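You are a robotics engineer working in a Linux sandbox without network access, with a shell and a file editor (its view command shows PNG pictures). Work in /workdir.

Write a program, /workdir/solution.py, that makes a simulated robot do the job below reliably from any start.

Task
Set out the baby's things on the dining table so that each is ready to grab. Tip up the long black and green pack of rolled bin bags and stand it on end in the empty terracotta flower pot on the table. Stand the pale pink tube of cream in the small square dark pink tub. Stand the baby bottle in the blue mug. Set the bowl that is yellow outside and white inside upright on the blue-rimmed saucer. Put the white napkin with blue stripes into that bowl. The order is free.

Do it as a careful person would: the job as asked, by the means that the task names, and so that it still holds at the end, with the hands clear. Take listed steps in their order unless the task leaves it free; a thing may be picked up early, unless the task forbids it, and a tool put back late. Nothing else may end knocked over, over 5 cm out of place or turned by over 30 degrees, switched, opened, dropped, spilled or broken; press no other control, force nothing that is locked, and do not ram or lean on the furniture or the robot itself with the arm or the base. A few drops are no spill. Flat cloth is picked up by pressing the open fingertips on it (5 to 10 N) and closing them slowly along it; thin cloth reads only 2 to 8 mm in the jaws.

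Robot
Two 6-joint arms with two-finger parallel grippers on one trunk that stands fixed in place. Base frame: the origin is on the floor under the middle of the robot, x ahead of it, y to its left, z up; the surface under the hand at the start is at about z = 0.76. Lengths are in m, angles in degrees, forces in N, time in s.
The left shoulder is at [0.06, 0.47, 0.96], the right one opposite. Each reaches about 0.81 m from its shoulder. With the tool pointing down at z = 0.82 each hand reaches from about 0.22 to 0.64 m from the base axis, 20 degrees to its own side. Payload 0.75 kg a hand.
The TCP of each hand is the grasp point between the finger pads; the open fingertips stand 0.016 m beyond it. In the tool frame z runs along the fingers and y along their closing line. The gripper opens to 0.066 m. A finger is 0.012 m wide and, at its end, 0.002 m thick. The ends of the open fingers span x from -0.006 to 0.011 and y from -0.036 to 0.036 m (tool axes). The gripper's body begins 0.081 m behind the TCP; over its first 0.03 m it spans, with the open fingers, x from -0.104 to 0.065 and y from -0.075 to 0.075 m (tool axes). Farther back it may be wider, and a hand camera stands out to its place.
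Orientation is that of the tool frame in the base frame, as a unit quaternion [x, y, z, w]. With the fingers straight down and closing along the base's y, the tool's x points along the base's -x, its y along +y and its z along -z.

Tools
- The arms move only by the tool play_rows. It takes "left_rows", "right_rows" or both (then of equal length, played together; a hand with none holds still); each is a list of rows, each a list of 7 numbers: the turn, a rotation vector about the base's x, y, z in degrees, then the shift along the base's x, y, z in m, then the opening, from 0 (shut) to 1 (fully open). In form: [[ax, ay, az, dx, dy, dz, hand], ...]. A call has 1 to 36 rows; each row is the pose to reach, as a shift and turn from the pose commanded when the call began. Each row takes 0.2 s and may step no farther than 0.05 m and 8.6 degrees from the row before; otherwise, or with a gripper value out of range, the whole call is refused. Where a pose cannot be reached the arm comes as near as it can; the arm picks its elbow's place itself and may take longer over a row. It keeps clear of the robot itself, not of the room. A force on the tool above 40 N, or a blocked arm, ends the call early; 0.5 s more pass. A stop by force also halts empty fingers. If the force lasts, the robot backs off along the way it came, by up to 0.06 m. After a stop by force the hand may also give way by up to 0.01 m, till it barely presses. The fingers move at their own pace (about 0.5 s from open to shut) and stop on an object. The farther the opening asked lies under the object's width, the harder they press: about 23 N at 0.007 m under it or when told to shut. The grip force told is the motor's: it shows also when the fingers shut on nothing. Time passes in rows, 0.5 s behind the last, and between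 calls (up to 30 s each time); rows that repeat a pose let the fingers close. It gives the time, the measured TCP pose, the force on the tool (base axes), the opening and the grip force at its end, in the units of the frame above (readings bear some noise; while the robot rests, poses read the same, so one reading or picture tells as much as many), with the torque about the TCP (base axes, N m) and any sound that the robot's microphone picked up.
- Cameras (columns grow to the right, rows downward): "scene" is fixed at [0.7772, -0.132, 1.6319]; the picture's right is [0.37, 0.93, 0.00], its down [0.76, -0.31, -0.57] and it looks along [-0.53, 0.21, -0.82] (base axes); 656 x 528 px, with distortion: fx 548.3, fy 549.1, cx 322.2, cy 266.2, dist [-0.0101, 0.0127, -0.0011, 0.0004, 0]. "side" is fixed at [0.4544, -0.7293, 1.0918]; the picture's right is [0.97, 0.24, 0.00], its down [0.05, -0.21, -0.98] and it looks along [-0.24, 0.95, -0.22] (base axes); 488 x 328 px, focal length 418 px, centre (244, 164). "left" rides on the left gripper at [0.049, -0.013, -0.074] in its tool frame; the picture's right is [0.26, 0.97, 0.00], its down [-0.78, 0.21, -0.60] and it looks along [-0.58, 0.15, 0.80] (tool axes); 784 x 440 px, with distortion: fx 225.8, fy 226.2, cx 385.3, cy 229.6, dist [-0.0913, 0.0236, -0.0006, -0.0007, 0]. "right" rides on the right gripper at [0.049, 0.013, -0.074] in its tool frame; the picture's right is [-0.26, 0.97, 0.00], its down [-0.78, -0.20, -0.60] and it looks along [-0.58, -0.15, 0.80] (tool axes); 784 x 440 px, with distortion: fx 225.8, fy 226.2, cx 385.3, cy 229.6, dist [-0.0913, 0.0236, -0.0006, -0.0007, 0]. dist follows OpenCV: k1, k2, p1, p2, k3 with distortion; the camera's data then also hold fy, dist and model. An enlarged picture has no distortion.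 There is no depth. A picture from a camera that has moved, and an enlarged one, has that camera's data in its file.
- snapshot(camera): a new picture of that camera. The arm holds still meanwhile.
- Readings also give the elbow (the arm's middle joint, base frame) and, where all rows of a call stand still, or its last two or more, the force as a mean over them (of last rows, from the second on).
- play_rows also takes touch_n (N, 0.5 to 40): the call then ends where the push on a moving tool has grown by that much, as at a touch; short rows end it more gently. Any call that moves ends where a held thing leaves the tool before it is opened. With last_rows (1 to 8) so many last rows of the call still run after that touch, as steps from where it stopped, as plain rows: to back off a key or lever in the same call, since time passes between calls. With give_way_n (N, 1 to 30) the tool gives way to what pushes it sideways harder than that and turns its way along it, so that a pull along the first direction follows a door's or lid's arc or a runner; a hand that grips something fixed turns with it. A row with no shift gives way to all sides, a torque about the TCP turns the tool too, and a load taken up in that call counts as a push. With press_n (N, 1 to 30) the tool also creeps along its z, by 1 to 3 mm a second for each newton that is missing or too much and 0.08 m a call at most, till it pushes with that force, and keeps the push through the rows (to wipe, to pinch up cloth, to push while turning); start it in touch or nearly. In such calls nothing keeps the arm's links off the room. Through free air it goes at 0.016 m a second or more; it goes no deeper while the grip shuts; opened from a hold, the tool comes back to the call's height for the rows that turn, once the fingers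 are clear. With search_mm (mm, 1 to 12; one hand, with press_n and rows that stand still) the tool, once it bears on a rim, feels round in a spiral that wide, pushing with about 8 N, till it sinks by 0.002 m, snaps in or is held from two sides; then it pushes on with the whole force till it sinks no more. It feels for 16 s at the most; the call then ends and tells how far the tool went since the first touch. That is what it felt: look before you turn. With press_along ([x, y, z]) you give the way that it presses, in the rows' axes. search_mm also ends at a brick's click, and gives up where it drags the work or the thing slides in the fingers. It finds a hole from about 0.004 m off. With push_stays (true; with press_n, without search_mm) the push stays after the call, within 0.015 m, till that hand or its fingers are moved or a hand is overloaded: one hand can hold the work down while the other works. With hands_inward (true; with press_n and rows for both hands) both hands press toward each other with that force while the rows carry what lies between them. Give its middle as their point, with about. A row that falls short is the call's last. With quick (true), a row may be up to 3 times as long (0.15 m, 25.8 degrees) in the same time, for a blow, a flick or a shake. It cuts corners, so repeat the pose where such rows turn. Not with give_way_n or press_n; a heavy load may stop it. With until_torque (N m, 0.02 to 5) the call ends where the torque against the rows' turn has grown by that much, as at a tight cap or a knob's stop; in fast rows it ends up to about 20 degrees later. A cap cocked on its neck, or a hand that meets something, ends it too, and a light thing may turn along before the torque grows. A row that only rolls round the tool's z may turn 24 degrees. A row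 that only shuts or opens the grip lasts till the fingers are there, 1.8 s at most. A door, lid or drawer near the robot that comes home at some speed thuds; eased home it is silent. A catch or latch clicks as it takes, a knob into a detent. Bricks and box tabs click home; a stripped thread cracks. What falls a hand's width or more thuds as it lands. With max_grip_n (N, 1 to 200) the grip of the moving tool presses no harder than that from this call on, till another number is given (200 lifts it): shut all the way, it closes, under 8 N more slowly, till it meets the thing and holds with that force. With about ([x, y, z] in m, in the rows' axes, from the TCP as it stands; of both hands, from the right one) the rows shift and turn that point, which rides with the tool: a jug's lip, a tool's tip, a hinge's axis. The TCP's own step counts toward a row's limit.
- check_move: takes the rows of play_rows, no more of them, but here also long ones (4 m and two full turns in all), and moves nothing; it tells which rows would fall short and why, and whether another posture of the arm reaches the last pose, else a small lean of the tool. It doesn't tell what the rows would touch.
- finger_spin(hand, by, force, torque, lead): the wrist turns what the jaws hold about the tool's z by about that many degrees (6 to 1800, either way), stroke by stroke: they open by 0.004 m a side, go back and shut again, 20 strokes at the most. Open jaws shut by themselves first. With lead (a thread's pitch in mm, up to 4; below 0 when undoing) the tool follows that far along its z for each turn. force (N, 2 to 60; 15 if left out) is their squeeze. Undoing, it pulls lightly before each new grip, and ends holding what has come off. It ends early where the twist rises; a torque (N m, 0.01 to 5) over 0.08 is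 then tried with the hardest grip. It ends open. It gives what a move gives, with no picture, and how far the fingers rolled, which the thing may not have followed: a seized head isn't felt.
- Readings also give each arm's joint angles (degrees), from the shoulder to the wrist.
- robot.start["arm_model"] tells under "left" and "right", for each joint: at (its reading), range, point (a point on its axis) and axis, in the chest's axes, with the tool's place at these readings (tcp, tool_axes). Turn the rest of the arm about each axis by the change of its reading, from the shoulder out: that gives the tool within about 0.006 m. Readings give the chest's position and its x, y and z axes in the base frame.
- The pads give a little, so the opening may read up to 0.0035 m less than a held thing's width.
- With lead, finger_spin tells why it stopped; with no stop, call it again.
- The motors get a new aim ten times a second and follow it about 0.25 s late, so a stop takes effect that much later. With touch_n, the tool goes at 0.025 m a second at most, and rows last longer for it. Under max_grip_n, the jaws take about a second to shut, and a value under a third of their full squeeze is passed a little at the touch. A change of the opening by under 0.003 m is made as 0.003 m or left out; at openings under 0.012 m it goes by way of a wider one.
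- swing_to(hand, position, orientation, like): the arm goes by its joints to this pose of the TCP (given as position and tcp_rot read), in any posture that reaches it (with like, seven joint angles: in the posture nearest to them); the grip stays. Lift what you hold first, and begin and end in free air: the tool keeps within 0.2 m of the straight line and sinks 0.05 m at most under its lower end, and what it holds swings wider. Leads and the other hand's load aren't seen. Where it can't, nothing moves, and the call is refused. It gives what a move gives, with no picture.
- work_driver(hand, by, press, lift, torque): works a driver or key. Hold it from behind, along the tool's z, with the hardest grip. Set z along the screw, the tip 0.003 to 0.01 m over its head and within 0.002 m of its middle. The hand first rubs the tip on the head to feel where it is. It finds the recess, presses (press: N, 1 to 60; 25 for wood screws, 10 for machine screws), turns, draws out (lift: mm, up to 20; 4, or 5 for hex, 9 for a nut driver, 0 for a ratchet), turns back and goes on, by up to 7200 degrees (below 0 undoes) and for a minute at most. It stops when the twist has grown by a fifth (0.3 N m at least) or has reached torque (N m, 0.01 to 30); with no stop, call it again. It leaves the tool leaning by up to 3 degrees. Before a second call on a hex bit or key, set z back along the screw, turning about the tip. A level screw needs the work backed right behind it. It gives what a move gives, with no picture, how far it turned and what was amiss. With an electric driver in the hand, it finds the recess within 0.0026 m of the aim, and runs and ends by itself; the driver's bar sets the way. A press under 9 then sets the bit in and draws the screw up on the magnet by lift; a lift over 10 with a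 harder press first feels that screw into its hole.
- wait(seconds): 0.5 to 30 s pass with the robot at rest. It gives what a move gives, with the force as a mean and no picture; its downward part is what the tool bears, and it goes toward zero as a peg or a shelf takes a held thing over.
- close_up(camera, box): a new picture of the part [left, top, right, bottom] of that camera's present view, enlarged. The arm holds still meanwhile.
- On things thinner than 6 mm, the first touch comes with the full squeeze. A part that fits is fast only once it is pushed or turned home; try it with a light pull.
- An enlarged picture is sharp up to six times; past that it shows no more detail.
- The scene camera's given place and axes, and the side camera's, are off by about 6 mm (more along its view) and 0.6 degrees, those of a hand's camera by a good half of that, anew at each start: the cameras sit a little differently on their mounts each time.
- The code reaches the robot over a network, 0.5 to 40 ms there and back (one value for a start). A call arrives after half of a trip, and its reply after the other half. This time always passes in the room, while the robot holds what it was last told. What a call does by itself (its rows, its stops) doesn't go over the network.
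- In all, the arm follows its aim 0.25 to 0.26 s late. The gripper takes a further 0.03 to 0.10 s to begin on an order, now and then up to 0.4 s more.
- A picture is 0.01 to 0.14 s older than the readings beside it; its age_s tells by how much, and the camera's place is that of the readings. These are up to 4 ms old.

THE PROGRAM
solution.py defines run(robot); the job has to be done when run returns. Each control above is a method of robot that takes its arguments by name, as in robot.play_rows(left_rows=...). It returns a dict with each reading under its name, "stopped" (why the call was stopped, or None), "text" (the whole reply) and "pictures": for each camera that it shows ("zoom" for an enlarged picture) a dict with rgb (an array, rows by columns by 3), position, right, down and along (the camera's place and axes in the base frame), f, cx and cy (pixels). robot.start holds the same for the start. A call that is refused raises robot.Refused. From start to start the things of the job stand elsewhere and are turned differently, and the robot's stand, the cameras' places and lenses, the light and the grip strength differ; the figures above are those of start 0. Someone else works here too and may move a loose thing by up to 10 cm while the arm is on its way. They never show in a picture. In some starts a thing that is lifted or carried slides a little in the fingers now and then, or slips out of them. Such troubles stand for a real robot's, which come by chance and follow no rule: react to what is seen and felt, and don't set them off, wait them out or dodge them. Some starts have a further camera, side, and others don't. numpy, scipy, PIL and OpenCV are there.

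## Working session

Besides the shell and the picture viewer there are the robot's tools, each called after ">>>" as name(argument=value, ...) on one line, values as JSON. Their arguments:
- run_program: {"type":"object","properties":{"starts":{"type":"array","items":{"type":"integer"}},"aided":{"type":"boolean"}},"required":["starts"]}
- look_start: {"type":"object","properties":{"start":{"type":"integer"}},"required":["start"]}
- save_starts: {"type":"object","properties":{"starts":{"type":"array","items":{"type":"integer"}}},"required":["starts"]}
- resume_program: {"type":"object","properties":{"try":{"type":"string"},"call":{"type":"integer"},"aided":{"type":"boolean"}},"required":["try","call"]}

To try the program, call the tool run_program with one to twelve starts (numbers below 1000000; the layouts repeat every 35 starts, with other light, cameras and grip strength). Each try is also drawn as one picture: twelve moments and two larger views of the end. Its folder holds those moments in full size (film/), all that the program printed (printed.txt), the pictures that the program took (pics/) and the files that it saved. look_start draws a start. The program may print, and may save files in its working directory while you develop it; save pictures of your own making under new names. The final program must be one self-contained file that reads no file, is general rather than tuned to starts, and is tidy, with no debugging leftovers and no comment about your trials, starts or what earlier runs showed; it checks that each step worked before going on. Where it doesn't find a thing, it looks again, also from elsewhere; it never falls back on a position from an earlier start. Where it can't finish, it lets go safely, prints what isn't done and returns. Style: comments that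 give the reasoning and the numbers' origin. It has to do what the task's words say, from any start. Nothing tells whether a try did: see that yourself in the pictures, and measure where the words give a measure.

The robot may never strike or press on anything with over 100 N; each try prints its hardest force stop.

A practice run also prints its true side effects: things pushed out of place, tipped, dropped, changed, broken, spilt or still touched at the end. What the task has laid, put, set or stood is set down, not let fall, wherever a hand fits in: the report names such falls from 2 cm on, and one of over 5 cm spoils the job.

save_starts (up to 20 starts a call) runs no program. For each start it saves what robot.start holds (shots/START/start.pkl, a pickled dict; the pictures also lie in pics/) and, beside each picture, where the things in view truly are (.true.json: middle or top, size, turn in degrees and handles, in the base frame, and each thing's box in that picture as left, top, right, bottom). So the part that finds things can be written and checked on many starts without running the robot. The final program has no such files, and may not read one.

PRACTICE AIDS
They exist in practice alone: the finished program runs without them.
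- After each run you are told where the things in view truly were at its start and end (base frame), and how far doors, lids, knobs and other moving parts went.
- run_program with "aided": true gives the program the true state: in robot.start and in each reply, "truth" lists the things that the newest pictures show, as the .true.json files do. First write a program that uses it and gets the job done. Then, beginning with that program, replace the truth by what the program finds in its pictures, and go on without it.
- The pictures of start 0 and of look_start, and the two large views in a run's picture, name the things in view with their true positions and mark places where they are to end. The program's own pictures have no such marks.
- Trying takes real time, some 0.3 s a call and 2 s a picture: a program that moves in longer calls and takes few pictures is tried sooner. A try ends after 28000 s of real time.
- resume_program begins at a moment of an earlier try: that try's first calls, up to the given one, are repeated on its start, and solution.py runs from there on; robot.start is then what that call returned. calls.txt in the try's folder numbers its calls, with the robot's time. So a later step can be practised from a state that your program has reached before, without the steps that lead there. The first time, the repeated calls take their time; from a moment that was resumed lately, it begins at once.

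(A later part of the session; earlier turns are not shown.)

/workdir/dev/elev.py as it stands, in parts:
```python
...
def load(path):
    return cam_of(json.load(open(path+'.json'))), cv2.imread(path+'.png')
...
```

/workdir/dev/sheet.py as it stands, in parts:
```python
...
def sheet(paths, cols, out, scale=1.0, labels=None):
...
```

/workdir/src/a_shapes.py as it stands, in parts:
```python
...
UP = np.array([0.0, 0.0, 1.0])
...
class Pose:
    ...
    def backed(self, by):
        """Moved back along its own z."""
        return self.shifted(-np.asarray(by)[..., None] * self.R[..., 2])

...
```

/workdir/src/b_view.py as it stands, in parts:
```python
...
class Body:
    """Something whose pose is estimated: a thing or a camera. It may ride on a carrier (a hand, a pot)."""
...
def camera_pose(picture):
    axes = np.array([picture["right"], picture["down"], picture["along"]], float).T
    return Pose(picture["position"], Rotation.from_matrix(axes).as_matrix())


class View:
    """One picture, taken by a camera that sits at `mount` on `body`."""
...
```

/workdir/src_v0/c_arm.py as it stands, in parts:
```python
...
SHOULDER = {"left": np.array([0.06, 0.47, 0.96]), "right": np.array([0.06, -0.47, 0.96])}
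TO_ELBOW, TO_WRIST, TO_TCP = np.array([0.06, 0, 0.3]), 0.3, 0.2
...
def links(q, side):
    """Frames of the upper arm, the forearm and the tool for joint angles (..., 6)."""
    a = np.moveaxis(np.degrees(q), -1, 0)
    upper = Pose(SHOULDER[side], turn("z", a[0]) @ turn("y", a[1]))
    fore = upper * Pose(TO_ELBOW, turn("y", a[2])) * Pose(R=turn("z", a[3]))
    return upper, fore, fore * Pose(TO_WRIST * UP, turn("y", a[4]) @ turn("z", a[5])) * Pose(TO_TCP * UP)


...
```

>>> resume_program(try="010_start0", call=107, aided=true)

```text
start 0: the program ran to its end; ended at 182 s after 26 calls; force stops 0; side effects: none; picture: runs/014_start0/film.png
truly, at the start (base frame, m): roll of bin bags middle [0.229, 0.16, 0.786], turned -90.0 degrees; flower pot top [0.37, 0.16, 0.767], turned -90.0 degrees; hand cream tube middle [0.323, -0.073, 0.815], turned -96.0 degrees; pink caddy top [0.323, 0.027, 0.764], turned 118.0 degrees; baby bottle middle [0.28, -0.149, 0.842], turned 12.0 degrees; tea mug top [0.41, -0.138, 0.765], turned 89.0 degrees; breakfast bowl middle [0.536, 0.071, 0.793], turned -9.0 degrees; saucer middle [0.27, 0.35, 0.769], turned -90.0 degrees; napkin middle [0.431, 0.421, 0.762], its own corners [[0.347, 0.47, 0.76], [0.347, 0.47, 0.761], [0.346, 0.469, 0.761], [0.347, 0.47, 0.761]], 28% lying open; sponge caddy middle [0.323, 0.027, 0.792], turned 118.0 degrees; tea mug middle [0.41, -0.124, 0.805], turned 89.0 degrees; flower pot middle [0.37, 0.16, 0.814], turned -90.0 degrees
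truly, at the end (base frame, m): roll of bin bags middle [0.388, 0.171, 0.86], turned -134.0 degrees; flower pot top [0.371, 0.16, 0.767], turned -89.0 degrees; hand cream tube middle [0.323, -0.073, 0.815], turned -96.0 degrees; pink caddy top [0.323, 0.027, 0.764], turned 118.0 degrees; baby bottle middle [0.28, -0.149, 0.842], turned 12.0 degrees; tea mug top [0.41, -0.138, 0.765], turned 89.0 degrees; breakfast bowl middle [0.27, 0.349, 0.8], turned -72.0 degrees; saucer middle [0.27, 0.35, 0.769], turned -90.0 degrees; napkin middle [0.273, 0.35, 0.793], its own corners [[0.269, 0.38, 0.779], [0.246, 0.369, 0.774], [0.225, 0.324, 0.801], [0.227, 0.391, 0.834]], 13% lying open; tissue middle [0.375, 0.545, 0.837], its own corners [[0.286, 0.588, 0.828], [0.296, 0.481, 0.837], [0.465, 0.503, 0.828], [0.455, 0.608, 0.836]], 84% lying open; flower pot middle [0.371, 0.16, 0.814], turned -89.0 degrees; tissue box middle [0.375, 0.545, 0.794], turned -90.0 degrees; charm magnet middle [0.22, 0.694, 1.023], turned 0.0 degrees; charm magnet middle [0.275, 0.694, 1.042], turned 0.0 degrees; charm magnet middle [0.34, 0.694, 1.023], turned 0.0 degrees; pompom toy middle [0.584, 0.441, 0.79]
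{'at': [-10, 0], 'yaw': 90, 'press': 10, 'n': 2}
```

```bash
cd /workdir && for r in 012 013 014; do grep -E "EXP|TRUTH|closed|END" runs/${r}_start0/log.txt | cut -c1-380; done; python3 -c "
import cv2,numpy as np
I=[cv2.imread('runs/%s_start0/sheet.jpg'%r) for r in ('012','013','014')]
cv2.imwrite('/tmp/a.png',cv2.resize(np.hstack([np.hstack([i[:,300:600],i[:,900:]]) for i in I]),None,fx=1,fy=1))"
```

```text
140.4 #0 EXP {'at': [0, -32], 'yaw': 0, 'press': 8}
157.6 #5 closed 3.8 [-4.1, 3.7, 12.2] [447.7 383.5 778.9]
157.6 #6 TRUTH 1closed {'centre': [0.433, 0.398, 0.765], 'corners': [[0.524, 0.436, 0.78], [0.352, 0.445, 0.76], [0.359, 0.339, 0.76], [0.489, 0.334, 0.785]], 'top_z': 0.793, 'own_corners': [[0.352, 0.445, 0.76], [0.351, 0.444, 0.76], [0.351, 0.44, 0.762], [0.354, 0.437, 0.764]]} w 3.8 [440.7 385.  778.9]
161.1 #10 TRUTH 2up {'centre': [0.448, 0.369, 0.957], 'corners': [[0.508, 0.406, 0.981], [0.435, 0.438, 1.012], [0.39, 0.304, 0.863], [0.41, 0.311, 0.848]], 'top_z': 1.047, 'own_corners': [[0.464, 0.36, 0.813], [0.461, 0.364, 0.814], [0.407, 0.404, 0.936], [0.408, 0.409, 0.947]]} w 1.8 [ 438.2  378.4 1048. ]
166.3 #15 TRUTH 4down {'centre': [0.262, 0.352, 0.839], 'corners': [[0.339, 0.368, 0.848], [0.253, 0.409, 0.851], [0.194, 0.347, 0.821], [0.246, 0.302, 0.862]], 'top_z': 0.907, 'own_corners': [[0.28, 0.354, 0.774], [0.25, 0.373, 0.774], [0.205, 0.362, 0.802], [0.197, 0.372, 0.809]]} w 1.8 [252.8 363.5 907.4]
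172.4 #21 TRUTH 5out {'centre': [0.269, 0.343, 0.8], 'corners': [[0.324, 0.367, 0.819], [0.213, 0.402, 0.837], [0.214, 0.322, 0.839], [0.296, 0.3, 0.819]], 'top_z': 0.854, 'own_corners': [[0.277, 0.35, 0.774], [0.247, 0.36, 0.774], [0.213, 0.402, 0.837], [0.229, 0.398, 0.854]]} w 39.8 [273.7 345.8 967.9]
172.4 #23 END real 282 s {'snapshotleft': (5, 8), 'play_rows': (10, 261), 'snapshotscene': (4, 7), 'snapshotside': (4, 4)}
140.4 #0 EXP {'at': [0, -38], 'yaw': 90, 'press': 8}
154.6 #5 closed 2.4 [3.9, -0.5, 14.3] [444.2 374.5 778.6]
154.6 #6 TRUTH 1closed {'centre': [0.436, 0.414, 0.765], 'corners': [[0.507, 0.448, 0.78], [0.373, 0.457, 0.761], [0.393, 0.352, 0.764], [0.467, 0.35, 0.777]], 'top_z': 0.798, 'own_corners': [[0.363, 0.446, 0.76], [0.367, 0.448, 0.76], [0.373, 0.457, 0.761], [0.372, 0.454, 0.761]]} w 2.4 [437.2 376.  778.6]
158.0 #10 TRUTH 2up {'centre': [0.441, 0.396, 0.962], 'corners': [[0.459, 0.464, 1.024], [0.405, 0.449, 0.974], [0.423, 0.303, 0.901], [0.423, 0.303, 0.901]], 'top_z': 1.05, 'own_corners': [[0.446, 0.364, 0.831], [0.435, 0.369, 0.831], [0.435, 0.441, 0.963], [0.405, 0.449, 0.974]]} w 2.2 [ 440.1  376.9 1048.8]
163.2 #15 TRUTH 4down {'centre': [0.265, 0.344, 0.837], 'corners': [[0.292, 0.391, 0.821], [0.227, 0.398, 0.835], [0.224, 0.321, 0.814], [0.303, 0.301, 0.829]], 'top_z': 0.908, 'own_corners': [[0.306, 0.335, 0.786], [0.224, 0.321, 0.814], [0.264, 0.383, 0.817], [0.227, 0.398, 0.835]]} w 2.2 [266.  321.7 907.6]
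169.5 #21 TRUTH 5out {'centre': [0.274, 0.35, 0.798], 'corners': [[0.325, 0.364, 0.817], [0.239, 0.406, 0.846], [0.24, 0.305, 0.805], [0.288, 0.293, 0.825]], 'top_z': 0.857, 'own_corners': [[0.301, 0.335, 0.781], [0.24, 0.305, 0.805], [0.259, 0.378, 0.779], [0.225, 0.392, 0.857]]} w 40.2 [274.2 347.4 967.5]
169.5 #23 END real 267 s {'snapshotleft': (5, 7), 'play_rows': (10, 249), 'snapshotscene': (4, 7), 'snapshotside': (4, 4)}
140.4 #0 EXP {'at': [-10, 0], 'yaw': 90, 'press': 10, 'n': 2}
154.6 #5 closed 3.0 [0.7, -0.8, 14.9] [434.7 414.  778.9]
167.4 #8 closed 5.3 [-2.3, -0.6, 13.7] [434.5 414.5 779.1]
167.4 #9 TRUTH 1closed {'centre': [0.421, 0.42, 0.762], 'corners': [[0.463, 0.364, 0.761], [0.459, 0.469, 0.761], [0.375, 0.465, 0.761], [0.38, 0.361, 0.76]], 'top_z': 0.789, 'own_corners': [[0.376, 0.464, 0.76], [0.375, 0.465, 0.761], [0.376, 0.465, 0.761], [0.375, 0.464, 0.764]]} w 5.3 [427.5 416.  779.1]
170.9 #13 TRUTH 2up {'centre': [0.424, 0.402, 0.973], 'corners': [[0.493, 0.417, 0.903], [0.39, 0.465, 0.996], [0.37, 0.368, 0.952], [0.423, 0.346, 0.965]], 'top_z': 1.063, 'own_corners': [[0.397, 0.461, 0.915], [0.406, 0.374, 0.865], [0.413, 0.362, 0.919], [0.39, 0.465, 0.996]]} w 1.9 [ 428.7  413.2 1049.4]
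175.9 #18 TRUTH 4down {'centre': [0.282, 0.353, 0.84], 'corners': [[0.33, 0.381, 0.837], [0.24, 0.417, 0.851], [0.237, 0.315, 0.855], [0.325, 0.329, 0.831]], 'top_z': 0.921, 'own_corners': [[0.267, 0.385, 0.784], [0.274, 0.367, 0.774], [0.278, 0.32, 0.776], [0.24, 0.417, 0.851]]} w 1.9 [275.3 367.3 907.4]
182.0 #24 TRUTH 5out {'centre': [0.273, 0.35, 0.793], 'corners': [[0.316, 0.317, 0.816], [0.315, 0.385, 0.824], [0.227, 0.391, 0.834], [0.229, 0.305, 0.832]], 'top_z': 0.834, 'own_corners': [[0.269, 0.38, 0.779], [0.246, 0.369, 0.774], [0.225, 0.324, 0.801], [0.227, 0.391, 0.834]]} w 39.8 [273.8 347.7 968.3]
182.0 #26 END real 419 s {'snapshotleft': (5, 8), 'play_rows': (13, 398), 'snapshotscene': (4, 8), 'snapshotside': (4, 5)}
```

View /tmp/a.png

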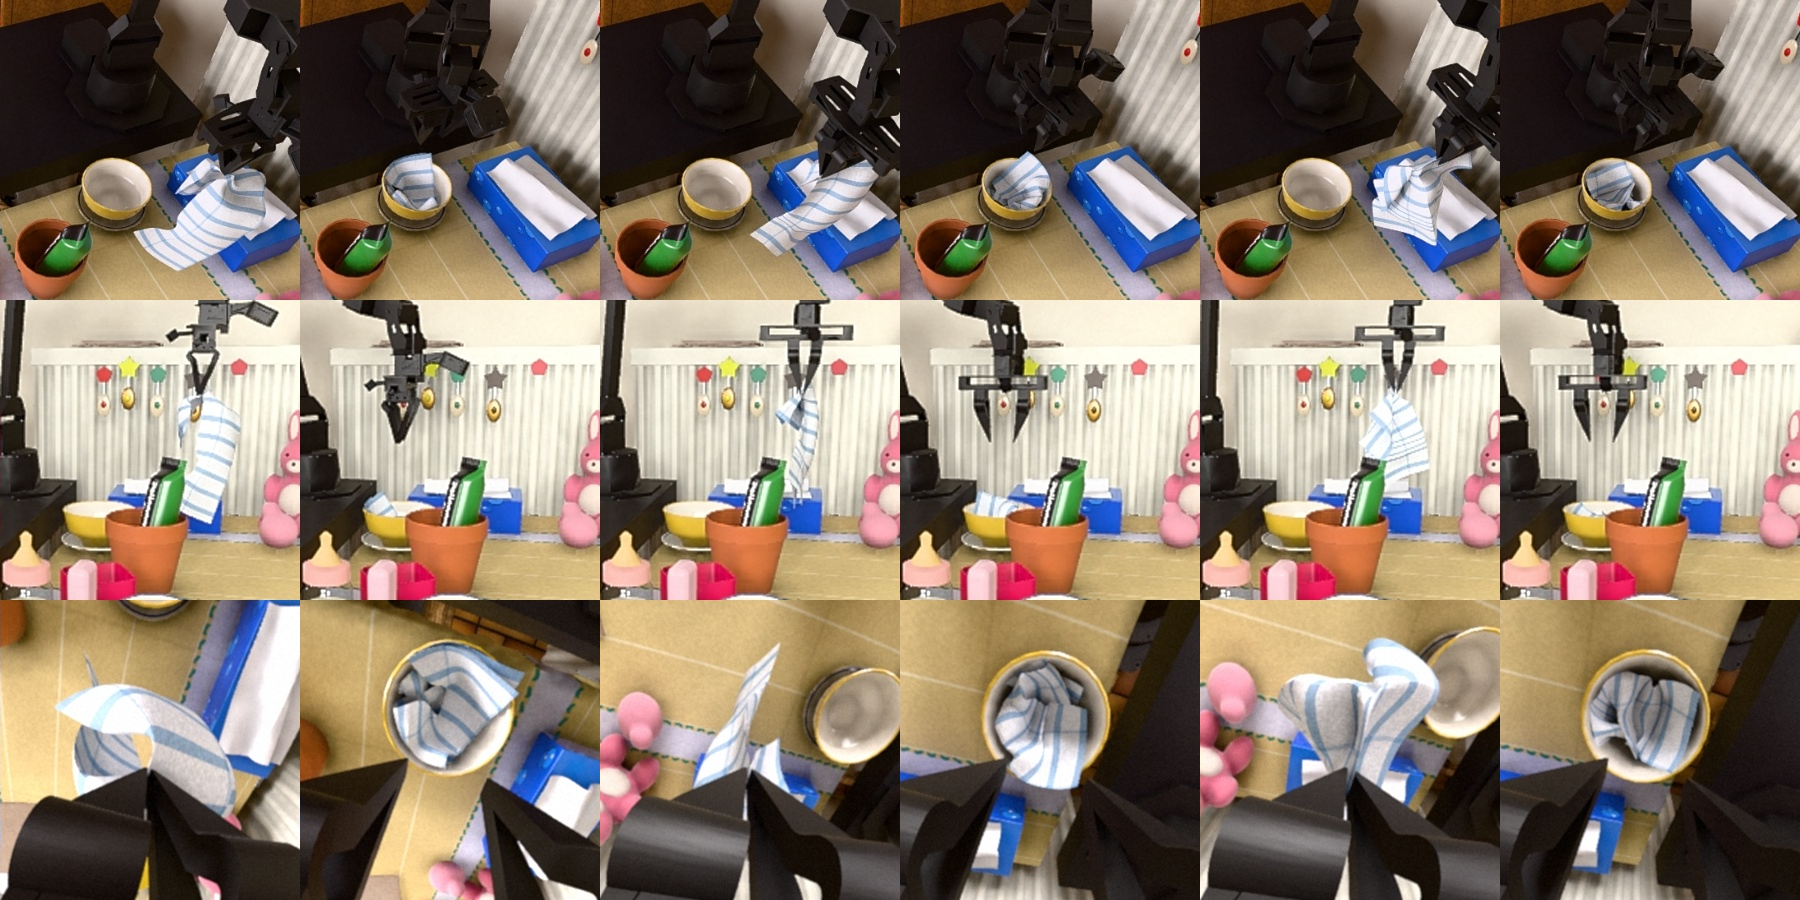

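```bash
cd /workdir && cat dev/f2.py; cat dev/P.py; sed -n 18,88p src/b_view.py; cat src/a_shapes.py
```

```text
import sys; sys.path.insert(0,'dev')
from P import *
for r in sys.argv[1:]:
    D=pickle.load(open(f'runs/{r}/dbg.pkl','rb'))
    for n,q0,l0,want,l1,q1,w in D['moves']:
        print(n[0],'q',np.degrees(q1[1:3]).round(0),'dq',np.degrees(want-q0)[[0,1,2,4]].round(1),'dlead',np.degrees(l1-l0)[[0,1,2,4]].round(1),'err',np.degrees(q1-want).round(1))
import glob
for _f in sorted(glob.glob('/workdir/src/[a-z]_*.py')): exec(compile(open(_f).read(),_f,'exec'))
import pickle,json,time
np.set_printoptions(precision=2,suppress=True,linewidth=200)
NAMES={'roll of bin bags':'pack','flower pot':'pot','hand cream tube':'tube','sponge caddy':'tub','baby bottle':'bottle','tea mug':'mug','breakfast bowl':'bowl','saucer':'saucer','tissue box':'tissue box'}
def truth_things(T):
    out={}
    for t in T:
        if t['name'] in NAMES and 'centre' in t:
            n=NAMES[t['name']]; x,y=t['centre'][:2]
            if n=='mug': x-=.0143*np.cos(np.radians(t['yaw'])); y-=.0143*np.sin(np.radians(t['yaw']))
            out[n]=Body(resting(n,n=='pack',x,y,t['yaw']+90*(n=='tissue box')),n)
    return out
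def start_truth(i):
    T={}
    for c in('left','right','side','scene'): T.update(truth_things(json.load(open(f'shots/{i}/pics/000_{c}.true.json'))['things']))
    return T
def mid(t): return t.pose.apply(np.array([0,0,HEIGHT[t.name]/2]))
def draw(view,things,k=1,match=True):
    im=cv2.resize(np.clip(view.rgb[...,::-1]*(0.5+0.5*view.free[...,None]),0,255).astype(np.uint8),None,fx=k,fy=k,interpolation=cv2.INTER_CUBIC)
    for t in traces([view],things,things):
        off,fits=t.match(3)
        for u,o,f,sc in zip(t.uv,off,fits,t.scale):
            cv2.circle(im,tuple((((u+.5)*k-.5)*16).astype(int).tolist()),16,(0,255,0) if f>.3 and abs(o)<1.3+.8*sc else (0,0,255),-1,cv2.LINE_AA,4)
    return im
class _R:
    def snapshot(s,camera): return s.start
def saved_world(i):
    things,cams,arms=pickle.load(open('view/worlds.pkl','rb'))[i]
    r=_R(); r.start=pickle.load(open(f'shots/{i}/start.pkl','rb')); w=World.__new__(World); w.robot=r
    w.things={n:Body(Pose(*v),n) for n,v in things.items()}; w.cameras=[Body(Pose(*v),n) for n,v in zip(('scene','side'),cams)]
    w.arms={s:Arm(r,s) for s in arms}
    for s,a in w.arms.items(): a.correct(arms[s][0]); a.mount=Pose(*arms[s][1:])
    return w,[w.view(b) for b in w.cameras+list(w.arms.values())]
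    "blue": [((-9, -0.15), (-9, -0.45), (-9, 9))],
}
SOFT = np.array([0.05, 0.06, 0.3])      # over this much beyond its range a colour fades out


def sample(image, uv):
    flat = uv.reshape(len(uv), -1, 2).astype(np.float32)
    return cv2.remap(image, flat, None, cv2.INTER_LINEAR).reshape(uv.shape[:-1] + image.shape[2:])


class Body:
    """Something whose pose is estimated: a thing or a camera. It may ride on a carrier (a hand, a pot)."""

    def __init__(self, pose, name=None):
        self.name, self.carrier, self.place = name, None, pose

    @property
    def pose(self):
        return self.carrier.pose * self.place if self.carrier else self.place

    def hand_to(self, carrier):
        self.carrier, self.place = carrier, carrier.pose.inv() * self.pose if carrier else self.pose

    def basis(self):
        """Turn and shift, in base axes, for each of the six numbers that correct the pose."""
        return np.kron(np.eye(2), self.pose.R)

    def correct(self, step):
        self.place = self.place * Pose(step[3:], rotation(step[:3]))

    @property
    def lying(self):
        return abs(self.pose.R[2, 2]) < 0.5

    def spread(self, degrees, mm):
        """Covariance of those six numbers, for a doubt about and along the base's axes."""
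        sigma = np.r_[np.radians(degrees) * np.ones(3), np.ones(3) * mm / 1000]
        return self.basis().T @ np.diag(sigma ** 2) @ self.basis()

    def leeway(self, mm):
        """The same for a move of about `mm`, in the ways that are open to a thing where it is."""
        if isinstance(self.carrier, Arm):       # between the pads it mostly swings about the closing line
            link = np.kron(np.eye(2), self.place.R.T)
            link[3:, :3] = self.place.R.T @ np.cross(self.place.p, np.eye(3))
            sigma = mm * np.r_[np.radians([0.8, 2, 0.8]), 0.001, 0.0004, 0.001]
            return link @ np.diag(sigma ** 2) @ link.T
        if self.carrier:
            return self.spread(mm, mm)
        yaw = mm if self.lying or self.name in SYMMETRY else 0.02       # on the table it slides, turns or rolls
        roll = np.radians(mm) * (self.lying and self.name == "pack")
        return self.spread(np.array([0.02, 0.02, yaw]), np.array([mm, mm, 0.05])) + np.diag([0, 0, roll ** 2, 0, 0, 0])


class Doubt:
    """Joint covariance of the poses of some bodies."""

    def __init__(self, spreads):
        self.columns, self.matrix = {}, np.zeros((0, 0))
        for body, spread in spreads.items():
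            self.reset(body, spread)

    def reset(self, body, spread):
        if body not in self.columns:
            self.columns[body] = slice(len(self.matrix), len(self.matrix) + 6)
            self.matrix = np.pad(self.matrix, (0, 6))
        self.matrix[self.columns[body]] = self.matrix[:, self.columns[body]] = 0
        self.widen(body, spread)

    def widen(self, body, spread):
        self.matrix[self.columns[body], self.columns[body]] += spread

import copy

import cv2
import numpy as np
from scipy.spatial import ConvexHull
from scipy.spatial.transform import Rotation

TABLE = 0.76                    # height of the table top (task sheet)
UP = np.array([0.0, 0.0, 1.0])


# ---------------------------------------------------------------- geometry

def rotation(vector):
    return Rotation.from_rotvec(vector.reshape(-1, 3)).as_matrix().reshape(vector.shape + (3,))


def turn(axis, degrees):
    return rotation(np.radians(degrees)[..., None] * np.eye(3)["xyz".index(axis)])


def unit(v):
    return v / max(np.linalg.norm(v), 1e-9)


def grid(*ranges):
    return [values.ravel() for values in np.meshgrid(*ranges)]


class Pose:
    """A rigid frame, or an array of them; a * b is the frame b, given in a, seen from outside."""

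    def __init__(self, p=(0, 0, 0), R=np.eye(3)):
        p, R = np.array(p, float), np.array(R, float)
        self.p, self.R = p + 0 * R[..., 0], R + 0 * p[..., None]        # one for each of the other

    def __getitem__(self, index):
        return Pose(self.p[index], self.R[index])

    def __mul__(self, other):
        return Pose((self.R @ other.p[..., None])[..., 0] + self.p, self.R @ other.R)

    def inv(self):
        return Pose(R=self.R.swapaxes(-1, -2)) * Pose(-self.p)

    def apply(self, points):
        return points @ self.R.swapaxes(-1, -2) + (self.p if self.p.ndim == 1 else self.p[..., None, :])

    def local(self, points):
        return (points - self.p) @ self.R

    def shifted(self, by):
        return Pose(self.p + by, self.R)

    def backed(self, by):
        """Moved back along its own z."""
        return self.shifted(-np.asarray(by)[..., None] * self.R[..., 2])

    def step_to(self, other):
        """Turn (rotation vector, rad) and shift that lead to the other pose, in base axes."""
        return np.concatenate([Rotation.from_matrix(other.R @ self.R.swapaxes(-1, -2)).as_rotvec(), other.p - self.p], -1)

    def stepped(self, step):
        return Pose(self.p + step[..., 3:], rotation(step[..., :3]) @ self.R)


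def stack(poses):
    return Pose([pose.p for pose in poses], [pose.R for pose in poses])


# ------------------------------------------------------------------ shapes

def rings(*profile, half=(0, 0), n=40):
    """Points of a round body from (radius, height) pairs in mm; half pulls it out to a rounded box."""
    a = (np.arange(n) + 0.5) * 2 * np.pi / n
    c, s = np.cos(a), np.sin(a)
    return np.vstack([np.c_[r * c + half[0] * np.sign(c), r * s + half[1] * np.sign(s), np.full(n, z)]
                      for r, z in profile]) / 1000


def box(x, y, z):
    """Corners of a box from three ranges in mm."""
    return np.array([[a, b, c] for a in x for b in y for c in z]) / 1000


def skin(points, spacing):
    """Points all over the surface of a convex set, about `spacing` apart."""
    shares = np.random.default_rng(0).dirichlet([0.3] * 3, 200)
    dense = (shares @ points[ConvexHull(points).simplices]).reshape(-1, 3)
    return np.vstack([points, dense[np.unique(np.round(dense / spacing), axis=0, return_index=True)[1]]])


class Part:
    """A convex piece of a thing. Its outline in a picture is an edge with `colour` inside,
    or, for colour "line", a thin blue line."""

    def __init__(self, points, colour=None):
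        self.points, self.colour = points, colour
        self.middle = points.mean(0)
        self.radius = np.linalg.norm(points - self.middle, axis=1).max()
        solid = np.ptp(points[:, 2]) > 0
        self.planes = np.unique(ConvexHull(points).equations.round(5), axis=0) if solid else None

    def distance(self, points):
        """Distance from the piece, a little too small near its corners; below 0 inside."""
        return (points @ self.planes[:, :3].T + self.planes[:, 3]).max(-1)

    def blocks(self, points, eye, grown):
        """Which of the sight lines from the points to the eye pass through the piece."""
        a = points @ self.planes[:, :3].T + self.planes[:, 3] - grown
        b = eye @ self.planes[:, :3].T + self.planes[:, 3] - grown
        t = a / np.where(a == b, 1e-12, a - b)
        enter, leave = np.where(a > 0, t, 0).max(1), np.where(b > 0, t, 1).min(1)
        return (enter < leave) & ~((a > 0) & (b > 0)).any(1)


# The pack's body: a roll that is pinched flat toward the two sealed ends.
ROLL = np.vstack([rings((24.5, 29), (24.5, 161)) * [1.03, 1, 1], rings((24.5, 14), (24.5, 176)) * [0.1, 1, 1]])

# Sizes in mm, measured in enlarged pictures. The origin is the middle of the foot, z the axis.
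SHAPES = {
    "tub": [Part(rings((5, 0), (7.5, 65), half=(29.5, 34.5), n=16), "crimson")],
    "pot": [Part(rings((59.5, 85), (59.5, 108)), "clay"), Part(rings((39.3, 0), (56, 85)), "clay")],
    "mug": [Part(rings((36, 90)), "china"), Part(rings((37.6, 90)), "line"),
            Part(rings((23.5, 0), (35.5, 26), (38.3, 90)))],
    "bowl": [Part(rings((61.3, 65.5)), "white"), Part(rings((30, 0), (47, 22), (58, 40), (65, 65)))],
    "saucer": [Part(rings((35, 0), (68, 16), (68, 18)), "white"), Part(rings((63, 18)), "line")],
    "tube": [Part(rings((1, 0), (4, 2), (6.6, 7), (6.6, 103), (4, 108), (1, 110), half=(15.5, 5.5), n=16), "pink")],
    "bottle": [Part(rings((23, 0), (26.5, 5), (26.5, 86)), "white"),
               Part(rings((24, 116), (24, 130), (22, 132)), "salmon"),
               Part(rings((15.5, 132), (5, 164), n=12))],
    "pack": [Part(ROLL, "wrapper"), Part(box((-1, 1), (-25, 25), (0, 190)), "wrapper"),
             Part(np.vstack([ROLL[ROLL[:, 1] > 0.010], box((0,), (11, 25), (0, 190))]), "green")],
    "tissue box": [Part(box((-110, 110), (-62, 62), (0, 68)), "blue"), Part(box((-95, 95), (-35, 35), (68, 85)))],
}
HEIGHT = {name: max(part.points[:, 2].max() for part in parts) for name, parts in SHAPES.items()}
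SYMMETRY = {"tub": 180, "tube": 180, "tissue box": 180, "pack": 360}     # turn that looks the same; the others are round
LYING = {"pack": (turn("y", -90), 0.026), "tube": (turn("x", 90), 0.0125), "bottle": (turn("y", -90), 0.027)}


def resting(name, lying, x, y, yaw):
    """Pose of a thing that stands or lies on the table with its middle over x, y."""
    if not lying:
        return Pose((x, y, TABLE), turn("z", yaw))
    R, height = LYING[name]
    return Pose((x, y, TABLE + height), turn("z", yaw) @ R) * Pose((0, 0, -HEIGHT[name] / 2))


# Cuts through a finger in mm: z, range of x, range of y from the gripping face.
FINGER = [(16, (-4, 7), (0, 2)), (-32, (-21, 20), (2, 24)), (-46, (-26, 29), (4, 27)), (-78, (-21, 21), (5, 28))]
FINGER_END = [(16, (-1.3, 8.5), (0.1, 2.7)), (-20, (-15.5, 15.3), (4.3, 20)), (-46, (-27, 29), (2, 28))]


def fingers(width, cuts=FINGER):
    """Both fingers in the tool frame, as convex pieces from the tip back. They taper both ways."""
    cuts = [box(x, y, (z,)) for z, x, y in cuts]
    return [(np.vstack(pair) + [0, width / 2, 0]) * [1, side, 1] for pair in zip(cuts, cuts[1:]) for side in (-1, 1)]


WIDEST = 0.066      # full opening of the gripper
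SHAPES["fingers"] = [Part(points, "black" if i < 2 else None) for i, points in enumerate(fingers(WIDEST, FINGER_END))]

# The rest of the hand in the tool frame: rail, motor, the two camera housings, wrist.
HAND_BODY = [box((-22, 22), (-76, 76), (-101, -75)), box((-38, 30), (-22, 22), (-137, -88)),
             box((-113, -38), (-22, 22), (-141, -100)), box((20, 64), (-27, 27), (-92, -71)),
             box((-38, 38), (-38, 38), (-235, -135))]

FOREARM = box((-38, 38), (-38, 38), (0, 290))
UPPER_ARM = box((-35, 85), (-50, 50), (0, 330))
PLATE_EDGE = (0.181, 0.835)     # x and z of the front edge of the black plate that the arms stand on
```

```bash
cd /workdir && cat > dev/f3.py <<'E'
import sys,os; sys.path.insert(0,'dev')
from P import *
from scipy.optimize import least_squares
M=[]
for r in sorted(glob.glob('runs/*/dbg.pkl')):
    if r[5:8]>='007' : 
        m=pickle.load(open(r,'rb'))['moves']; M+=[(r,)+x for x in m if abs(x[3]-x[5]).max()<.1]
print(len(M))
def lever(q,side):
    u,f,t=links(q,side); d=np.array([np.cos(q[0]),np.sin(q[0]),0]); S=SHOULDER[side]
    wr=t.backed(TO_TCP).p
    return np.array([(f.p-S)@d,(wr-f.p)@d,(t.p-wr)@d, -np.cross(t.p-wr,UP)@(f.R[:,1])])
for j in (0,1,2,3,4,5):
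    X=[];Y=[]
    for r,n,q0,l0,want,l1,q1,w in M:
        X.append(np.r_[lever(q1,n)-lever(q0,n),np.degrees(l1-l0)[j]]); Y.append(np.degrees(q1-want)[j])
    X=np.array(X);Y=np.array(Y)
    s=least_squares(lambda c:X@c-Y,np.zeros(5),loss='soft_l1',f_scale=.2)
    print(j,s.x,'rms',Y.std().round(2),(X@s.x-Y).std().round(2),'max',abs(Y).max().round(1),abs(X@s.x-Y).max().round(1))
E
python3 dev/f3.py; python3 dev/f2.py 010_start0 | head -50
```

```text
165
0 [ 0.73  0.37 -0.18 -0.49  0.18] rms 0.29 0.29 max 1.2 1.3
1 [ 3.65  6.59  3.5  -3.26 -0.41] rms 0.65 0.46 max 2.0 2.6
2 [ 3.5  -1.2  -5.48  0.35  0.23] rms 0.61 0.53 max 3.9 3.4
3 [-1.27 -1.81  1.88  2.39  0.3 ] rms 0.54 0.54 max 2.7 2.8
4 [-4.49 -6.93 -4.48  2.77  0.31] rms 0.65 0.6 max 4.5 3.7
5 [ 1.16  1.27 -5.7  -1.31  0.17] rms 0.58 0.57 max 2.5 2.7
l q [-34. 120.] dq [ -4.6 -34.6  47.7 -13.7] dlead [-0.2 -0.7  0.5 -0.3] err [ 0.5 -0.5 -0.2 -0.7  0.5  0.3]
r q [-33. 119.] dq [ -9.  -65.6  77.2 -12.4] dlead [-0.2 -0.7  0.5  0.3] err [-1.1 -0.3 -1.4  1.   1.5 -0.8]
l q [  8. 131.] dq [ 29.6  41.5  10.9 -31.6] dlead [0.3 1.4 0.  0. ] err [ 0.3  0.1  0.6 -0.1  0.1  0.3]
l q [  0. 144.] dq [ -4.7  -8.4  12.7 -21.7] dlead [-0.3 -1.4  0.   0. ] err [ 0.2  0.4 -0.4  0.3  0.3 -0.1]
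l q [  5. 147.] dq [-1.8  4.9  3.3 -6.2] dlead [0.  1.4 0.  0. ] err [ 0.  -0.3  0.4 -0.4 -0.2  0.4]
l q [ 11. 145.] dq [-4.   6.8 -1.9 -2.2] dlead [ 0.  0. -1.  0.] err [-0.1 -0.1 -0.6  1.  -0.1 -1. ]
l q [ 18. 142.] dq [-2.3  6.7 -2.8  0.7] dlead [0.  0.  0.  0.6] err [-0.   0.   0.1 -0.3  0.3  0.4]
l q [  8. 114.] dq [-17.7 -10.5 -28.1  32.6] dlead [0. 0. 0. 0.] err [0.1 0.3 0.3 0.1 0.2 0.5]
l q [  8. 114.] dq [-0.1 -0.3 -0.3 -0.2] dlead [ 0.  -1.3  0.  -0.6] err [-0.1  0.4 -0.3  0.   0.4 -0.1]
l q [23. 66.] dq [  6.5  14.  -46.4  38.1] dlead [0.3 0.4 1.  0. ] err [ 0.3  0.6 -1.1 -0.9  0.7  0.7]
l q [21. 73.] dq [-1.  -2.9  6.  -6.1] dlead [-0.3 -0.5  0.   0. ] err [ 0.1  1.   0.5 -0.2 -0.4  0.2]
l q [20. 72.] dq [-0.1 -1.  -0.5  0.4] dlead [ 0.   0.  -1.   0.6] err [-0.1  0.2 -0.6  0.2  0.3 -0. ]
l q [18. 75.] dq [-0.4 -1.7  2.9 -3.2] dlead [ 0.   0.   1.  -0.6] err [ 0.1 -0.2  0.3 -0.4 -0.3 -0.1]
l q [18. 79.] dq [-0.1  1.   3.8 -4. ] dlead [0.  1.4 0.  0. ] err [-0.  -1.   0.5  0.  -0.1  0.1]
l q [19. 78.] dq [ 0.   1.  -0.5  0.1] dlead [ 0.   0.  -1.   0.5] err [-0.   0.1 -0.2  0.1  0.2 -0.1]
l q [17. 79.] dq [-0.5 -3.5  0.1 -0.9] dlead [-0.  -1.4  0.4 -0.5] err [ 0.1  0.9 -0.  -0.1 -0.1  0.1]
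l q [16. 78.] dq [-0.1 -0.9  0.   0.1] dlead [0.  0.  0.  0.5] err [ 0.1 -0.1 -0.1 -0.1  0.   0. ]
l q [16. 83.] dq [-0.1  1.1  3.9 -4.1] dlead [ 0.   1.4  0.5 -0.5] err [-0.  -1.   0.3  0.1 -0.   0.1]
l q [17. 82.] dq [ 0.   1.  -0.3  0. ] dlead [ 0.2  0.  -1.   0.1] err [-0.  -0.1  0.   0.  -0.1 -0.2]
l q [22. 91.] dq [  0.3   5.4   8.1 -11.1] dlead [ 0.1  0.   1.  -0.1] err [-0.1 -0.4  0.5 -0.2 -0.2  0.2]
l q [22. 91.] dq [ 0.1  0.9  0.1 -0.9] dlead [0. 0. 0. 0.] err [-0.  -0.6  0.2  0.6  0.2 -0.1]
l q [21. 83.] dq [-2.6 -2.6 -7.2 10.1] dlead [-0.3 -1.4 -1.   0.6] err [ 0.1  1.  -0.8 -0.1  0.3  0. ]
l q [46. 49.] dq [ 21.9  24.2 -31.6  -6.2] dlead [ 0.3  1.4  1.  -0.6] err [-0.6  1.1 -2.4  2.1  3.  -2.3]
l q [46. 55.] dq [ 0.4  0.2  5.4 -7.5] dlead [0. 0. 0. 0.] err [-0.1 -0.1  0.1  0.   0.1 -0.2]
l q [49. 56.] dq [-0.7  2.9  0.2 -3.4] dlead [-0.3  0.  -0.1  0. ] err [ 0.1 -0.1  0.4 -0.3 -0.2  0.4]
l q [52. 54.] dq [-0.8  3.3 -0.9 -2.6] dlead [ 0.   0.  -0.9  0. ] err [-0.2 -0.  -0.5  0.3  0.2 -0.4]
l q [52. 56.] dq [ 0.2  0.   0.5 -0.2] dlead [0.3 0.  1.  0. ] err [ 0.1 -0.1  1.  -0.2 -0.8  0.4]
l q [53. 54.] dq [-0.1  0.1 -1.   0.8] dlead [-0.3  0.  -1.   0.6] err [-0.   0.2 -1.   0.2  1.1 -0.2]
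l q [52. 52.] dq [ 0.  -2.1 -1.9  3.8] dlead [ 0.  -1.4  0.   0. ] err [ 0.   1.6  0.1 -0.1 -0.3  0.4]
l q [  5. 125.] dq [ 17.3 -45.3  73.  -11. ] dlead [ 0.3  1.4  1.  -0.6] err [ 1.1 -2.   0.3 -1.7  2.3  1.9]
l q [  9. 124.] dq [-0.8  3.6 -0.6 -2.8] dlead [-0.3  0.  -1.   0. ] err [-0.1  0.1 -0.3 -0.   0.   0. ]
l q [  9. 125.] dq [ 0.1 -0.1  0.3 -0. ] dlead [ 0.3 -0.5  1.   0. ] err [ 0.1  0.1  0.4 -0.  -0.2 -0. ]
l q [ 10. 125.] dq [-0.2  1.2  0.1 -1.8] dlead [-0.3  0.5  0.   0. ] err [ 0.1 -0.1  0.1 -0.1  0.   0.2]
l q [ 11. 125.] dq [ 0.1  1.1  0.1 -1.1] dlead [0.3 0.  0.  0. ] err [-0.2 -0.2 -0.1  0.4  0.2 -0.1]
l q [ 12. 125.] dq [ 0.2  1.2  0.4 -1.5] dlead [0. 0. 0. 0.] err [ 0.2  0.  -0.1 -0.3  0.2  0.3]
l q [  6. 119.] dq [ 1.7 -6.1 -5.9 12. ] dlead [ 0.  -1.4 -1.   0.6] err [-0.3  0.5 -0.6  0.3  0.2 -0.4]
l q [ 15. 107.] dq [  2.8   7.  -10.3  -8.2] dlead [ 0.   1.4  0.  -0.6] err [-0.3  1.1 -1.6  0.8  2.2 -0.6]
l q [ 25. 113.] dq [ -0.   10.3   5.4 -17.8] dlead [-0.2  0.   1.   0. ] err [-0.2 -0.2  0.4  0.2  0.4 -0.1]
l q [ 25. 112.] dq [ 0.2  0.2 -0.4 -0.4] dlead [ 0.2  0.  -1.   0. ] err [-0.1  0.1 -0.3  0.1 -0.3 -0.2]
l q [ 14. 108.] dq [ -0.2 -13.5  -4.4  19.8] dlead [-0.3 -1.4  0.   0.6] err [ 0.   0.9  0.7 -0.2  0.2 -0.2]
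l q [ 6. 92.] dq [ -0.   -8.4 -14.9  21.4] dlead [0. 0. 0. 0.] err [-0.3  0.7 -1.   0.3  0.6 -0. ]
l q [-21. 119.] dq [-20.1 -26.3  26.7  -0.7] dlead [0. 0. 1. 0.] err [-0.1 -0.9 -0.3  0.2  0.6 -0.4]
l q [-13. 135.] dq [  0.1   8.9  15.7 -23.9] dlead [ 0.3  1.4  0.  -0.6] err [-0.  -0.5  0.5  0.4 -0.2 -0.3]
l q [ -0. 141.] dq [  0.   12.9   6.1 -18.8] dlead [0. 0. 0. 0.] err [-0.  -0.3  0.1  0.2  0.2 -0.3]
l q [-14. 131.] dq [  0.  -14.5  -9.2  23.4] dlead [ 0.  -1.4 -1.   0.6] err [ 0.1  0.7 -0.7 -0.2 -0.2  0.2]
l q [-32. 119.] dq [-24.5 -19.3 -11.4  30.9] dlead [-0.3  0.   0.   0. ] err [ 1.2  0.6 -0.8 -0.8  0.9  0.9]
```

```bash
cd /workdir && ls runs/012_start0/pics runs/010_start0/pics | tail -32 | tr '\n' ' '; cat > dev/n5.py <<'E'
import sys; sys.path.insert(0,'dev')
from P import *
out=[]
for f in [sorted(glob.glob('runs/%s_start0/pics/*left.png'%r))[k] for r,k in (('010',-2),('010',-1),('011',-1),('012',-1),('013',-1),('014',-1))]:
    p=json.load(open(f[:-3]+'json')); p['rgb']=cv2.imread(f)[...,::-1]
    v=View(p,Body(camera_pose(p))); t=v.tone
    a=np.clip(128+t[...,0]*500,0,255); b=np.clip(128+t[...,1]*500,0,255)
    s=(t[...,0]<-.04)&(t[...,1]<-.03)&(t[...,1]>-.45)&(t[...,2]>-1.3)
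    w=(t[...,0]<.14)&(t[...,1]<.16)&(t[...,1]>-.03)&(t[...,2]>-1.0)
    m=np.dstack([s*255+w*255,w*255,w*255]).clip(0,255)
    out.append(np.vstack([p['rgb'][...,::-1],cv2.applyColorMap(b.astype(np.uint8),cv2.COLORMAP_JET),m.astype(np.uint8)]).reshape(3,440,784,3)[:,:300,240:540].reshape(900,300,3))
cv2.imwrite('/tmp/a.png',np.hstack(out))
E
python3 dev/n5.py
```

```text
161_side.json 161_side.png 162_left.json 162_left.png  runs/012_start0/pics: 128_left.json 128_left.png 135_scene.json 135_scene.png 136_side.json 136_side.png 137_left.json 137_left.png 139_scene.json 139_scene.png 140_side.json 140_side.png 141_left.json 141_left.png 144_scene.json 144_scene.png 145_side.json 145_side.png 146_left.json 146_left.png 150_scene.json 150_scene.png 151_side.json 151_side.png 152_left.json 152_left.png 
```

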